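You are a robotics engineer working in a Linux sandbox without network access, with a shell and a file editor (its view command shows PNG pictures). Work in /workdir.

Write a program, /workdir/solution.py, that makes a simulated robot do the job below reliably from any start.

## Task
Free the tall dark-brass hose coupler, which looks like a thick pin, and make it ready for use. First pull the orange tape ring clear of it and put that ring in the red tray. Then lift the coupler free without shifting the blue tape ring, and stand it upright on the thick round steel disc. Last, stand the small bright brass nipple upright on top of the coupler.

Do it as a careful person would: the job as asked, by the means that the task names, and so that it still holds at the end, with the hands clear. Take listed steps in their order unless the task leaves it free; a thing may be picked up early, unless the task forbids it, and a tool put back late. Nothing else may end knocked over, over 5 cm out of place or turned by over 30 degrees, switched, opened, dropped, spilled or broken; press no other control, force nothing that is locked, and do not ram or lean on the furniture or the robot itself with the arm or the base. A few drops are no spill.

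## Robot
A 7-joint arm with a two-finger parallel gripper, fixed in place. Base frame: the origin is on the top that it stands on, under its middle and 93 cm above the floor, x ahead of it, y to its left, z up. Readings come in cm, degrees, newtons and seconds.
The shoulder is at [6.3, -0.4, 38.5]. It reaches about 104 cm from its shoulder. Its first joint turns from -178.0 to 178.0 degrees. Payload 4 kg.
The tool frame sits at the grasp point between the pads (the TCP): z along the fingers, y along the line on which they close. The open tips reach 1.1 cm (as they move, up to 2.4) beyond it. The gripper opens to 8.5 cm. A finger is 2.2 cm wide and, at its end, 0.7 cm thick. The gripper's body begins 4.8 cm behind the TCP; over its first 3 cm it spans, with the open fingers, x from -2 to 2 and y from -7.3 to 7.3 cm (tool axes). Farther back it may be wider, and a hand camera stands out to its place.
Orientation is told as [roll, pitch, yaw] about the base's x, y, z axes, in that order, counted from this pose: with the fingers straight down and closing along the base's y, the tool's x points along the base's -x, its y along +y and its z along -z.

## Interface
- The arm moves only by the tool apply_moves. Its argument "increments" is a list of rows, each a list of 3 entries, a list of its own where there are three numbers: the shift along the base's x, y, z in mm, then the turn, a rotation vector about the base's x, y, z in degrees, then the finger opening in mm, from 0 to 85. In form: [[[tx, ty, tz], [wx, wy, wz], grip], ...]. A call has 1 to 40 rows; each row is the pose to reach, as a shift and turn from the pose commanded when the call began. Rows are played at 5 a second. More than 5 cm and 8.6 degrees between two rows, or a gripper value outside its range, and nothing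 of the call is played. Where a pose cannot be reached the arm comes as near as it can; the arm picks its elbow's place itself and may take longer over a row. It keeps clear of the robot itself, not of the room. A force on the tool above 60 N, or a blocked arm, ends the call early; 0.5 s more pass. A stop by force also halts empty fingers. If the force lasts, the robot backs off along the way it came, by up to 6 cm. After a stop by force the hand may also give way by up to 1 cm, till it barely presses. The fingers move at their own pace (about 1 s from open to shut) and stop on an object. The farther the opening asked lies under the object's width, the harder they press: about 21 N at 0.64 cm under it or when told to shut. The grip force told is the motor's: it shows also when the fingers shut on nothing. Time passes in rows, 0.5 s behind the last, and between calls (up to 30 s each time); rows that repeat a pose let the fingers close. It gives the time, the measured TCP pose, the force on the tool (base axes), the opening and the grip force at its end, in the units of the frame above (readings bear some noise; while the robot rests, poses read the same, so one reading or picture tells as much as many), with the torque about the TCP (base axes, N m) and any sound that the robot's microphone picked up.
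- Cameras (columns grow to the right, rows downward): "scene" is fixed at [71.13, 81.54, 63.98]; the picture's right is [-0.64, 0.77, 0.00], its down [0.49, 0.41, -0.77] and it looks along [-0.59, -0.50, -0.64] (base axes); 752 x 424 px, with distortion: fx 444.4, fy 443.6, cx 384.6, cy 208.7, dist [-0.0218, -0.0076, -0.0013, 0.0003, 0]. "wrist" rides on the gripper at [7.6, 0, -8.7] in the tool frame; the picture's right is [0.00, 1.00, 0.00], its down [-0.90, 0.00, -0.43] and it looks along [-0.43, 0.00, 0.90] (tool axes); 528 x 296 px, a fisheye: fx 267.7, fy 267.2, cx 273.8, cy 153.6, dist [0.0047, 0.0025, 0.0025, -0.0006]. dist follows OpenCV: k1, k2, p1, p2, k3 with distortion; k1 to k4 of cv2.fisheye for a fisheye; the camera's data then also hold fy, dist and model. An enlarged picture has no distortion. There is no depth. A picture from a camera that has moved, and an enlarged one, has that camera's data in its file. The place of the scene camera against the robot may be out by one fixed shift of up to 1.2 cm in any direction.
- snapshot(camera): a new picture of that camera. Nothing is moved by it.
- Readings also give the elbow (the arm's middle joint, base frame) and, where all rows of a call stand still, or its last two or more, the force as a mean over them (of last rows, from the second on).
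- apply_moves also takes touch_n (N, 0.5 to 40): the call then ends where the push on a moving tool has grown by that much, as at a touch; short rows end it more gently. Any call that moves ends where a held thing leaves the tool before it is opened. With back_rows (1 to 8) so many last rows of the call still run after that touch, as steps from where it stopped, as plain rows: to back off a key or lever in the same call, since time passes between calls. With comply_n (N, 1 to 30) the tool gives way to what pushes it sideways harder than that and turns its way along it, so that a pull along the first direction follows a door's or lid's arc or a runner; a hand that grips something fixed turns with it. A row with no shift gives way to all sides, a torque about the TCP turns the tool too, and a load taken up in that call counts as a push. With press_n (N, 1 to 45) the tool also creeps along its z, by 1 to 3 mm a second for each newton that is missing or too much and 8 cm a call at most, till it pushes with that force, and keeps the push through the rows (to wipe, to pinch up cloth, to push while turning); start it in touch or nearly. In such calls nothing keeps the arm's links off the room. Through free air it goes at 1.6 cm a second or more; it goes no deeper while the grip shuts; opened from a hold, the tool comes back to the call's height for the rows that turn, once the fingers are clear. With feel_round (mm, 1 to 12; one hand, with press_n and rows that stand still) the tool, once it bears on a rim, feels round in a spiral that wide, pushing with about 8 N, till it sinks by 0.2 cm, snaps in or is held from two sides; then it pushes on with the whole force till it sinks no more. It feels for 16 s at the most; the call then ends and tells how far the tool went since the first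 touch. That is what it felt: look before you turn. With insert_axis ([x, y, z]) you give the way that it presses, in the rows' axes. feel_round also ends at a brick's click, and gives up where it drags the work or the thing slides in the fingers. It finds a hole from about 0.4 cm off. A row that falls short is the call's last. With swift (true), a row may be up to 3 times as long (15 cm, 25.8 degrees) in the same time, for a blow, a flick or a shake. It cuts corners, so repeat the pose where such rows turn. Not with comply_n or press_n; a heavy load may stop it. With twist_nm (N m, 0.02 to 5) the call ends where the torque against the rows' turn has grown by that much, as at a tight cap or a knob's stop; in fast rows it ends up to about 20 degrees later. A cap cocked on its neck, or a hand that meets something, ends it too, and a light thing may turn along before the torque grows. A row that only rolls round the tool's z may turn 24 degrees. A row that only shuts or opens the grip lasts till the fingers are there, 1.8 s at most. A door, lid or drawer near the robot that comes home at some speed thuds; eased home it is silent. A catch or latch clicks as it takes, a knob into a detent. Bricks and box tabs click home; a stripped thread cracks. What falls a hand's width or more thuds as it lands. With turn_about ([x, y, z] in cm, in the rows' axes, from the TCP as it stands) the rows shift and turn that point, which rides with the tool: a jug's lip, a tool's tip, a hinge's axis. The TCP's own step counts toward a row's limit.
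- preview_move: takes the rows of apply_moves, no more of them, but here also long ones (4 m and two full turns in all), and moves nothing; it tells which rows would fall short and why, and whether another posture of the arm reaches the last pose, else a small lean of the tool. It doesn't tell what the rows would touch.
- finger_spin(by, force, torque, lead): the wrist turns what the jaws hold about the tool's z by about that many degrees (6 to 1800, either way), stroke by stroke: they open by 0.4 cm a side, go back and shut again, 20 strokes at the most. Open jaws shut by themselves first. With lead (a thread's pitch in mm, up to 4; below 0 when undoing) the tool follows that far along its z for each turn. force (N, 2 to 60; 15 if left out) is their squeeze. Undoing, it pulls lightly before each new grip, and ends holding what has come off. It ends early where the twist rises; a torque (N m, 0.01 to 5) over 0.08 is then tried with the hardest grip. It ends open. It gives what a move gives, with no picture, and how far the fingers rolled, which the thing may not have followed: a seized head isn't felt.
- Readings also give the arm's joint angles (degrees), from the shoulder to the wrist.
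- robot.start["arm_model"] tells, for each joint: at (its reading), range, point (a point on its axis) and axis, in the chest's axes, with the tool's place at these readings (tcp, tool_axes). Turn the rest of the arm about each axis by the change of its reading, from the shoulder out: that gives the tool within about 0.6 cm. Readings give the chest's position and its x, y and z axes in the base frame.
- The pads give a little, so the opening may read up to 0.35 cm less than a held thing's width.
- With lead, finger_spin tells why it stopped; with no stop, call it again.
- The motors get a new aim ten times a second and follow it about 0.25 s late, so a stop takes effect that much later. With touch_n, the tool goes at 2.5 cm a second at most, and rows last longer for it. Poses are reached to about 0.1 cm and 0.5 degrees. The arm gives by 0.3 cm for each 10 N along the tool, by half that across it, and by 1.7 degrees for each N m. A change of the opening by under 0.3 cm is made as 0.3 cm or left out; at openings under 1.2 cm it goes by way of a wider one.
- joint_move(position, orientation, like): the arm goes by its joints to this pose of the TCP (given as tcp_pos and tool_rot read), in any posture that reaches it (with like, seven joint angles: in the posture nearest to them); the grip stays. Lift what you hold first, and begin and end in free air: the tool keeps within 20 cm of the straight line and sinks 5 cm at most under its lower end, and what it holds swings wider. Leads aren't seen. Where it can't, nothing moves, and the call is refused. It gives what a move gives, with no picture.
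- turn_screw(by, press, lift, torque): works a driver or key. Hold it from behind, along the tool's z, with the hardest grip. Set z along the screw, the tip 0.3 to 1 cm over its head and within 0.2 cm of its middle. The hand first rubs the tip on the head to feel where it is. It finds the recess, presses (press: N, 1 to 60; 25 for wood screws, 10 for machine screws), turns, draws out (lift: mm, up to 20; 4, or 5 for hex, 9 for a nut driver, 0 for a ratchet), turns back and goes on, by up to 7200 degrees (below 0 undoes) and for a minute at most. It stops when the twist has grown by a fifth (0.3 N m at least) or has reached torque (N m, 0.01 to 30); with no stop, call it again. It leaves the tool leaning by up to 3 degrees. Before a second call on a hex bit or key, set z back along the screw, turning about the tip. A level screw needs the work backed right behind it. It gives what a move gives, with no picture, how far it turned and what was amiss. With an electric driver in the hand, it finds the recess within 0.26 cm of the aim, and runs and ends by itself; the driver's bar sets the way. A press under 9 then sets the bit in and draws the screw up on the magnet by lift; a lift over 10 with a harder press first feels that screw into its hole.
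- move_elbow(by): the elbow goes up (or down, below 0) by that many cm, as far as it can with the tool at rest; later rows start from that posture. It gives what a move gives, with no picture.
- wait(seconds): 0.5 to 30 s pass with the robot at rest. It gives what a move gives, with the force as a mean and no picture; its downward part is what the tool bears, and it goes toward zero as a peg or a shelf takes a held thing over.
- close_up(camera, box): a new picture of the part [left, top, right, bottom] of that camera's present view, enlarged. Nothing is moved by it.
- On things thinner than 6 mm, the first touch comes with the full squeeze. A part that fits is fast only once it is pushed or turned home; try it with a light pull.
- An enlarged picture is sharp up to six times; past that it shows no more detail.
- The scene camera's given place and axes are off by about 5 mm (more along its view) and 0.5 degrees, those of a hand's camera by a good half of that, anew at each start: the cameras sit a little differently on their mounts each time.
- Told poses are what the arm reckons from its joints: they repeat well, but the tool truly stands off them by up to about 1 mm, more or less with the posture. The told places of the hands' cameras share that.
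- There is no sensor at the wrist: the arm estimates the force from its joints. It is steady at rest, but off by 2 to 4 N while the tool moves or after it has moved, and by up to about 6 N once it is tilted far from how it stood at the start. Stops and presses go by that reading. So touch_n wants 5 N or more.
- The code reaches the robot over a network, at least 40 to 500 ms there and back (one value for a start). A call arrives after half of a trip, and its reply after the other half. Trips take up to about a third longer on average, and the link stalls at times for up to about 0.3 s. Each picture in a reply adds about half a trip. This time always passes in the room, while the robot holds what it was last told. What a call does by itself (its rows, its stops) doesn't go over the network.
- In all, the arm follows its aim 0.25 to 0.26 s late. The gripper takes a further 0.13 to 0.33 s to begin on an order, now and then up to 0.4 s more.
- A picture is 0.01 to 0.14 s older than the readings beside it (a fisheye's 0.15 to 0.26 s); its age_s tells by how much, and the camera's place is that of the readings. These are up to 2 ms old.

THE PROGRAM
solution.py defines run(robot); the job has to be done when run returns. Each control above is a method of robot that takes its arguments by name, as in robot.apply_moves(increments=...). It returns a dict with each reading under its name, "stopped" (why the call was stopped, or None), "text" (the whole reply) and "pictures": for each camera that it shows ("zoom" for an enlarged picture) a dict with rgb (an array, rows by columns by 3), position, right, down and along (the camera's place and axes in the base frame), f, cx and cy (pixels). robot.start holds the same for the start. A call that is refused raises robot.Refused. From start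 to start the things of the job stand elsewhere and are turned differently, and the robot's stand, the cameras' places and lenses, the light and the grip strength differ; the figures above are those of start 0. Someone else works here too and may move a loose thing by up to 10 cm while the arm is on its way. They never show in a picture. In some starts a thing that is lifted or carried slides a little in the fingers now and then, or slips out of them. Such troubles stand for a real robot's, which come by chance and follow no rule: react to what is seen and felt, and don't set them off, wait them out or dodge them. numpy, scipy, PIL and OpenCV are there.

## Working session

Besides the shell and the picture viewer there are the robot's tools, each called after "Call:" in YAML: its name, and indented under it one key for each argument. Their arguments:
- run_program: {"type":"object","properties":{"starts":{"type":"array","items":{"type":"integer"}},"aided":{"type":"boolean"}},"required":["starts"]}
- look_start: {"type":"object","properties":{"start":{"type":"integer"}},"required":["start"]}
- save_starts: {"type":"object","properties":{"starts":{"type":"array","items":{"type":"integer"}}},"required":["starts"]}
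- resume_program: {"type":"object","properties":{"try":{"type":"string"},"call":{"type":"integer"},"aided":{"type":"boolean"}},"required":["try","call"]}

Start 0 reads:
t: 0.0
tcp_pos: [42.97, 31.84, 28.47]
tool_rot: [0.0, 0.0, 0.0]
ft_force: [0.0, 0.0, 0.0]
ft_torque: [0.0, 0.0, 0.0]
grip_width: 8.51
finger_force: 0.0
joint angles: [34.4, 31.0, -9.6, 88.4, 5.6, 61.0, 134.6]
elbow: [24.1, 11.69, 74.6]
chest position: [-0.0, -0.03, 38.49]
chest axes: [[1.0, 0.0, 0.0], [0.0, 1.0, 0.0], [0.0, 0.0, 1.0]]
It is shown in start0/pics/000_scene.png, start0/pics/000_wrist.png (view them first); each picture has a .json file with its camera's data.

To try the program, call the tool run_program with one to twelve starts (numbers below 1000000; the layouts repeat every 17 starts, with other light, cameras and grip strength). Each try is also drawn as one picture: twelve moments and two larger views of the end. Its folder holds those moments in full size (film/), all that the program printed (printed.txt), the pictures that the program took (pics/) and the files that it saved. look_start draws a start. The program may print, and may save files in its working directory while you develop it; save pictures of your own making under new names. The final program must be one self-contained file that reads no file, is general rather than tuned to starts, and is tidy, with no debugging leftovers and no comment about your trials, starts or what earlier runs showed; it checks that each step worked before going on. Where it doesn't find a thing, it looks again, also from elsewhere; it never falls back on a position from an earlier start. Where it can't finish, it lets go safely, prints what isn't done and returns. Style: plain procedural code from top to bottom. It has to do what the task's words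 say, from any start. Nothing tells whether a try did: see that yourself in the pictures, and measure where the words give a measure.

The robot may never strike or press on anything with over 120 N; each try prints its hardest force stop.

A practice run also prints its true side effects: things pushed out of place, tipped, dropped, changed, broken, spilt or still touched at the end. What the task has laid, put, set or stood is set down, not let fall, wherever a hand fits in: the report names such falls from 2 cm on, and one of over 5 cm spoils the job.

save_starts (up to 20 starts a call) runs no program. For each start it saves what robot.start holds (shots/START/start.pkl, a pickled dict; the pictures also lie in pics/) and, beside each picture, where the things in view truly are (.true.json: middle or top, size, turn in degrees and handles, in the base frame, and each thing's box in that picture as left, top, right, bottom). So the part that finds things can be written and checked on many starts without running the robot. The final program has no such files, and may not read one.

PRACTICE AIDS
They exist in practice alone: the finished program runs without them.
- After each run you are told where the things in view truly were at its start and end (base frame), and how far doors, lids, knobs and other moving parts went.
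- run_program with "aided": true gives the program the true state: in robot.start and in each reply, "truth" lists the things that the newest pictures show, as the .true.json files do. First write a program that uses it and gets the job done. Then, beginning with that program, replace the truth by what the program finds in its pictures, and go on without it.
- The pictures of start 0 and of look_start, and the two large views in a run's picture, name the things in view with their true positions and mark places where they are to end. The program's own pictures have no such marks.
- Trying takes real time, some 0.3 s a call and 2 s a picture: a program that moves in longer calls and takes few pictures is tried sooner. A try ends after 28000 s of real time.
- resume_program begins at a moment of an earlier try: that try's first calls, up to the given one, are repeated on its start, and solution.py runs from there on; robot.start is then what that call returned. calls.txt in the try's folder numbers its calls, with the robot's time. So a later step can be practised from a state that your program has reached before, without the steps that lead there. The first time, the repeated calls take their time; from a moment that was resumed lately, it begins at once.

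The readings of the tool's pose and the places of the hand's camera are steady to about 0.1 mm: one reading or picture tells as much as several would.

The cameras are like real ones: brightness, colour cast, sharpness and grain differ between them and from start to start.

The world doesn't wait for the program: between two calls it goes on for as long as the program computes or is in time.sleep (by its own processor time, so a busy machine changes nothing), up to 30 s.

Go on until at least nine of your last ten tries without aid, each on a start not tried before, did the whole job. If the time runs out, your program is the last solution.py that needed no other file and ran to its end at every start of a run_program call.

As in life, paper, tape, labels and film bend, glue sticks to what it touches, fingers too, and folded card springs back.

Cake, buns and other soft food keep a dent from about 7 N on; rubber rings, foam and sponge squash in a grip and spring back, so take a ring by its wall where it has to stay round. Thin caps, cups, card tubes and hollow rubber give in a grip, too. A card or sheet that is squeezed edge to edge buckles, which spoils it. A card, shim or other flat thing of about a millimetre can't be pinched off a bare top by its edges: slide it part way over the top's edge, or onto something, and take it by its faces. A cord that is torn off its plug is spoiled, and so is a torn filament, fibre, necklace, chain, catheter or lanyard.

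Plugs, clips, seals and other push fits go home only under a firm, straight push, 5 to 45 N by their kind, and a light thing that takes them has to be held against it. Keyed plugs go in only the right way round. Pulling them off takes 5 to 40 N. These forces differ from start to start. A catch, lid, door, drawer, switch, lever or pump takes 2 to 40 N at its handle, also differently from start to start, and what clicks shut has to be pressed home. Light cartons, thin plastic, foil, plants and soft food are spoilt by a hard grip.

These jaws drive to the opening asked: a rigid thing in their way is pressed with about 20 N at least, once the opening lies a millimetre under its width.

```bash
cd /workdir; ls -laR . | head -50; cat start0/pics/*.json; python3 -c "import cv2, scipy, numpy, sys; print(cv2.__version__, scipy.__version__, numpy.__version__, sys.version)"; nproc; free -g
```

```text
.:
total 16
drwxr-xr-x  4 agent agent 4096 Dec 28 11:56 .
drwxr-xr-x 22 root  root  4096 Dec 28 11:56 ..
drwxr-xr-x  2 agent agent 4096 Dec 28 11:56 pics
drwxr-xr-x  3 agent agent 4096 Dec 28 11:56 start0

./pics:
total 8
drwxr-xr-x 2 agent agent 4096 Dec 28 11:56 .
drwxr-xr-x 4 agent agent 4096 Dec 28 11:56 ..

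./start0:
total 12
drwxr-xr-x 3 agent agent 4096 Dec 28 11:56 .
drwxr-xr-x 4 agent agent 4096 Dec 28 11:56 ..
drwxr-xr-x 2 agent agent 4096 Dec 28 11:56 pics

./start0/pics:
total 708
drwxr-xr-x 2 agent agent   4096 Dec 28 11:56 .
drwxr-xr-x 3 agent agent   4096 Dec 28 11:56 ..
-rw-r--r-- 1 agent agent    275 Jan  1  1970 000_scene.json
-rw-r--r-- 1 agent agent 452380 Jan  1  1970 000_scene.png
-rw-r--r-- 1 agent agent    266 Jan  1  1970 000_wrist.json
-rw-r--r-- 1 agent agent 253314 Jan  1  1970 000_wrist.png
{"position": [71.13, 81.54, 63.98], "right": [-0.6437, 0.7653, 0.0], "down": [0.4876, 0.4101, -0.7708], "along": [-0.5899, -0.4961, -0.6371], "f": 444.4, "cx": 384.6, "cy": 208.7, "fy": 443.6, "dist": [-0.0218, -0.0076, -0.0013, 0.0003, 0], "model": "radial", "age_s": 0.019}{"position": [35.33, 31.82, 37.13], "right": [0.0, 1.0, -0.0007], "down": [0.9026, 0.0002, 0.4305], "along": [0.4305, -0.0006, -0.9026], "f": 267.7, "cx": 273.8, "cy": 153.6, "fy": 267.2, "dist": [0.0047, 0.0025, 0.0025, -0.0006], "model": "fisheye", "age_s": 0.203}4.12.0 1.16.1 2.3.5 3.13.15 (main, Aug  5 2026, 12:25:43) [GCC 15.3.0]
2
               total        used        free      shared  buff/cache   available
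Mem:               3           0           3           0           0           3
Swap:              0           0           0
```

View /workdir/start0/pics/000_scene.png

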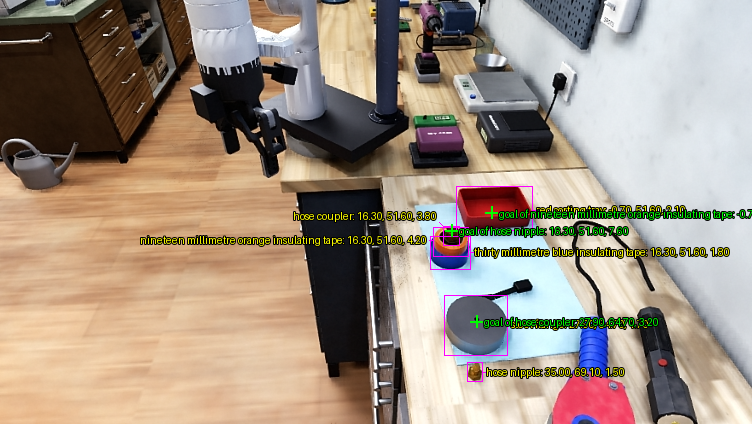

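View /workdir/start0/pics/000_wrist.png

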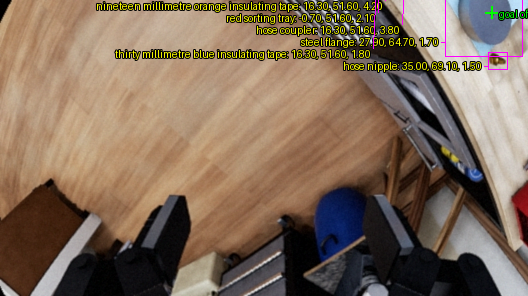

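Call:
save_starts:
  starts: [0,1,2,3,4,5,6,7,8,9,10,11,12,13,14,15,16]

```text
shots/0: start.pkl, pics/000_scene.true.json, pics/000_wrist.true.json
shots/1: start.pkl, pics/000_scene.true.json, pics/000_wrist.true.json
shots/2: start.pkl, pics/000_scene.true.json, pics/000_wrist.true.json
shots/3: start.pkl, pics/000_scene.true.json, pics/000_wrist.true.json
shots/4: start.pkl, pics/000_scene.true.json, pics/000_wrist.true.json
shots/5: start.pkl, pics/000_scene.true.json, pics/000_wrist.true.json
shots/6: start.pkl, pics/000_scene.true.json, pics/000_wrist.true.json
shots/7: start.pkl, pics/000_scene.true.json, pics/000_wrist.true.json
shots/8: start.pkl, pics/000_scene.true.json, pics/000_wrist.true.json
shots/9: start.pkl, pics/000_scene.true.json, pics/000_wrist.true.json
shots/10: start.pkl, pics/000_scene.true.json, pics/000_wrist.true.json
shots/11: start.pkl, pics/000_scene.true.json, pics/000_wrist.true.json
shots/12: start.pkl, pics/000_scene.true.json, pics/000_wrist.true.json
shots/13: start.pkl, pics/000_scene.true.json, pics/000_wrist.true.json
shots/14: start.pkl, pics/000_scene.true.json, pics/000_wrist.true.json
shots/15: start.pkl, pics/000_scene.true.json, pics/000_wrist.true.json
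shots/16: start.pkl, pics/000_scene.true.json, pics/000_wrist.true.json
```

```bash
cd /workdir; ls -R shots/0; cat shots/0/pics/000_scene.true.json; echo; cat shots/0/pics/000_wrist.true.json; python3 -c "
import pickle
s=pickle.load(open('shots/0/start.pkl','rb'))
for k,v in s.items():
    if k=='pictures':
        for c,p in v.items(): print(c,{a:(b.shape if hasattr(b,'shape') else b) for a,b in p.items()})
    else: print(k,':',v)
"
```

```text
shots/0:
pics
start.pkl

shots/0/pics:
000_scene.json
000_scene.png
000_scene.true.json
000_wrist.json
000_wrist.png
000_wrist.true.json
{"time_s": 0.0, "things": [{"name": "nineteen millimetre orange insulating tape", "centre": [16.3, 51.6, 4.2], "size": [6.4, 6.4, 1.9], "yaw": -45.0, "tilt": 0, "foot_top_z": [3.3, 5.2], "box": [433, 227, 468, 256]}, {"name": "red sorting tray", "centre": [-0.7, 51.6, 2.1], "size": [14.0, 10.0, 3.5], "yaw": -45.0, "tilt": 0, "foot_top_z": [0.3, 3.8], "box": [456, 186, 532, 230]}, {"name": "hose coupler", "centre": [16.3, 51.6, 3.8], "size": [3.2, 2.8, 7.0], "yaw": -45.0, "tilt": 0, "foot_top_z": [0.3, 7.3], "box": [443, 226, 459, 245]}, {"name": "steel flange", "centre": [27.9, 64.7, 1.7], "size": [10.0, 10.0, 2.8], "yaw": -45.0, "tilt": 0, "foot_top_z": [0.3, 3.1], "box": [444, 295, 507, 355]}, {"name": "hose nipple", "centre": [35.0, 69.1, 1.5], "size": [2.3, 2.0, 3.0], "yaw": -99.0, "tilt": 0, "foot_top_z": [0.0, 3.0], "box": [467, 362, 482, 381]}, {"name": "thirty millimetre blue insulating tape", "centre": [16.3, 51.6, 1.8], "size": [7.6, 7.6, 3.0], "yaw": -45.0, "tilt": 0, "foot_top_z": [0.3, 3.3], "box": [430, 236, 470, 269]}]}
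{"time_s": 0.0, "things": [{"name": "nineteen millimetre orange insulating tape", "centre": [16.3, 51.6, 4.2], "size": [6.4, 6.4, 1.9], "yaw": -45.0, "tilt": 0, "foot_top_z": [3.3, 5.2], "box": [389, -117, 465, -49]}, {"name": "red sorting tray", "centre": [-0.7, 51.6, 2.1], "size": [14.0, 10.0, 3.5], "yaw": -45.0, "tilt": 0, "foot_top_z": [0.3, 3.8], "box": [382, -141, 423, -119]}, {"name": "hose coupler", "centre": [16.3, 51.6, 3.8], "size": [3.2, 2.8, 7.0], "yaw": -45.0, "tilt": 0, "foot_top_z": [0.3, 7.3], "box": [406, -109, 458, -63]}, {"name": "steel flange", "centre": [27.9, 64.7, 1.7], "size": [10.0, 10.0, 2.8], "yaw": -45.0, "tilt": 0, "foot_top_z": [0.3, 3.1], "box": [445, -34, 522, 56]}, {"name": "hose nipple", "centre": [35.0, 69.1, 1.5], "size": [2.3, 2.0, 3.0], "yaw": -99.0, "tilt": 0, "foot_top_z": [0.0, 3.0], "box": [488, 52, 507, 69]}, {"name": "thirty millimetre blue insulating tape", "centre": [16.3, 51.6, 1.8], "size": [7.6, 7.6, 3.0], "yaw": -45.0, "tilt": 0, "foot_top_z": [0.3, 3.3], "box": [377, -115, 455, -42]}]}stopped : None
text : t: 0.0
tcp_pos: [42.97, 31.84, 28.47]
tool_rot: [0.0, 0.0, 0.0]
ft_force: [0.0, 0.0, 0.0]
ft_torque: [0.0, 0.0, 0.0]
grip_width: 8.51
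finger_force: 0.0
joint angles: [34.4, 31.0, -9.6, 88.4, 5.6, 61.0, 134.6]
elbow: [24.1, 11.69, 74.6]
chest position: [-0.0, -0.03, 38.49]
chest axes: [[1.0, 0.0, 0.0], [0.0, 1.0, 0.0], [0.0, 0.0, 1.0]]
t : 0.0
tcp_pos : [42.97, 31.84, 28.47]
tool_rot : [0.0, 0.0, 0.0]
ft_force : [0.0, 0.0, 0.0]
ft_torque : [0.0, 0.0, 0.0]
grip_width : 8.51
finger_force : 0.0
joint angles : [34.4, 31.0, -9.6, 88.4, 5.6, 61.0, 134.6]
elbow : [24.1, 11.69, 74.6]
chest position : [-0.0, -0.03, 38.49]
chest axes : [[1.0, 0.0, 0.0], [0.0, 1.0, 0.0], [0.0, 0.0, 1.0]]
scene {'position': (3,), 'right': (3,), 'down': (3,), 'along': (3,), 'f': 444.4, 'cx': 384.6, 'cy': 208.7, 'fy': 443.6, 'dist': (5,), 'model': 'radial', 'age_s': 0.019, 'rgb': (424, 752, 3)}
wrist {'position': (3,), 'right': (3,), 'down': (3,), 'along': (3,), 'f': 267.7, 'cx': 273.8, 'cy': 153.6, 'fy': 267.2, 'dist': (4,), 'model': 'fisheye', 'age_s': 0.203, 'rgb': (296, 528, 3)}
arm_model : {'at': [34.39, 31.02, -9.62, 88.44, 5.64, 61.01, 134.6], 'range': [[-175.0, 175.0], [-126.0, 126.0], [-175.0, 175.0], [2.0, 145.0], [-175.0, 175.0], [-117.0, 117.0], [-175.0, 175.0]], 'point': [[6.0, 0.0, -12.83], [6.3, -0.44, 0.0], [15.61, 5.15, 18.03], [24.13, 11.74, 36.12], [36.5, 25.19, 26.07], [43.0, 31.8, 20.94], [42.98, 31.82, 4.19]], 'axis': [[0.0, 0.0, 1.0], [-0.5648, 0.8253, 0.0], [-0.4253, -0.291, -0.857], [-0.675, 0.7328, 0.0861], [-0.6143, -0.6228, 0.4846], [-0.7119, 0.7023, 0.0001], [0.0, -0.0001, 1.0]], 'slides': [False, False, False, False, False, False, False], 'tcp': [42.98, 31.82, -10.01], 'tool_axes': [[-1.0, 0.0001, 0.0], [0.0001, 1.0, 0.0001], [0.0, 0.0001, -1.0]]}
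```

```bash
cd /workdir; cat > info.py <<'E'
import pickle,json,sys
for i in map(int,sys.argv[1:]):
    s=pickle.load(open(f'shots/{i}/start.pkl','rb'))
    t=json.load(open(f'shots/{i}/pics/000_scene.true.json'))
    print('==',i,s['tcp_pos'],s['tool_rot'],s['joint angles'],'chest',s['chest position'],'cam',s['pictures']['scene']['position'],s['pictures']['scene']['f'])
    for th in sorted(t['things'],key=lambda a:a['name']): print('   ',th['name'][:40].ljust(42),th['centre'],th['size'],th['yaw'],th['foot_top_z'],th['box'])
E
python3 info.py $(seq 0 16)
python3 -c "
import pickle,numpy as np,cv2
ims=[pickle.load(open(f'shots/{i}/start.pkl','rb'))['pictures']['scene']['rgb'] for i in range(17)]
ims.append(ims[0]*0)
for k in range(3):
    g=np.vstack([np.hstack(ims[k*6+2*r:k*6+2*r+2]) for r in range(3)])
    cv2.imwrite(f'm{k}.png',g[...,::-1])
"
```

```text
== 0 [42.97, 31.84, 28.47] [0.0, 0.0, 0.0] [34.4, 31.0, -9.6, 88.4, 5.6, 61.0, 134.6] chest [-0.0, -0.03, 38.49] cam [71.13 81.54 63.98] 444.4
    hose coupler                               [16.3, 51.6, 3.8] [3.2, 2.8, 7.0] -45.0 [0.3, 7.3] [443, 226, 459, 245]
    hose nipple                                [35.0, 69.1, 1.5] [2.3, 2.0, 3.0] -99.0 [0.0, 3.0] [467, 362, 482, 381]
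    nineteen millimetre orange insulating ta   [16.3, 51.6, 4.2] [6.4, 6.4, 1.9] -45.0 [3.3, 5.2] [433, 227, 468, 256]
    red sorting tray                           [-0.7, 51.6, 2.1] [14.0, 10.0, 3.5] -45.0 [0.3, 3.8] [456, 186, 532, 230]
    steel flange                               [27.9, 64.7, 1.7] [10.0, 10.0, 2.8] -45.0 [0.3, 3.1] [444, 295, 507, 355]
    thirty millimetre blue insulating tape     [16.3, 51.6, 1.8] [7.6, 7.6, 3.0] -45.0 [0.3, 3.3] [430, 236, 470, 269]
== 1 [-10.32, 46.65, 35.73] [0.0, 0.0, 0.1] [97.8, 28.8, -18.4, 79.1, 9.1, 73.6, 63.4] chest [-0.01, 0.01, 38.48] cam [50.59  1.55 63.26] 568.4
    battery charger                            [-25.5, 46.7, 3.0] [15.0, 17.0, 6.0] 45.0 [0.0, 6.0] [82, 209, 188, 299]Traceback (most recent call last):
  File "/workdir/info.py", line 6, in <module>
    for th in sorted(t['things'],key=lambda a:a['name']): print('   ',th['name'][:40].ljust(42),th['centre'],th['size'],th['yaw'],th['foot_top_z'],th['box'])
                                                                                                             ~~^^^^^^^^
KeyError: 'size'
```

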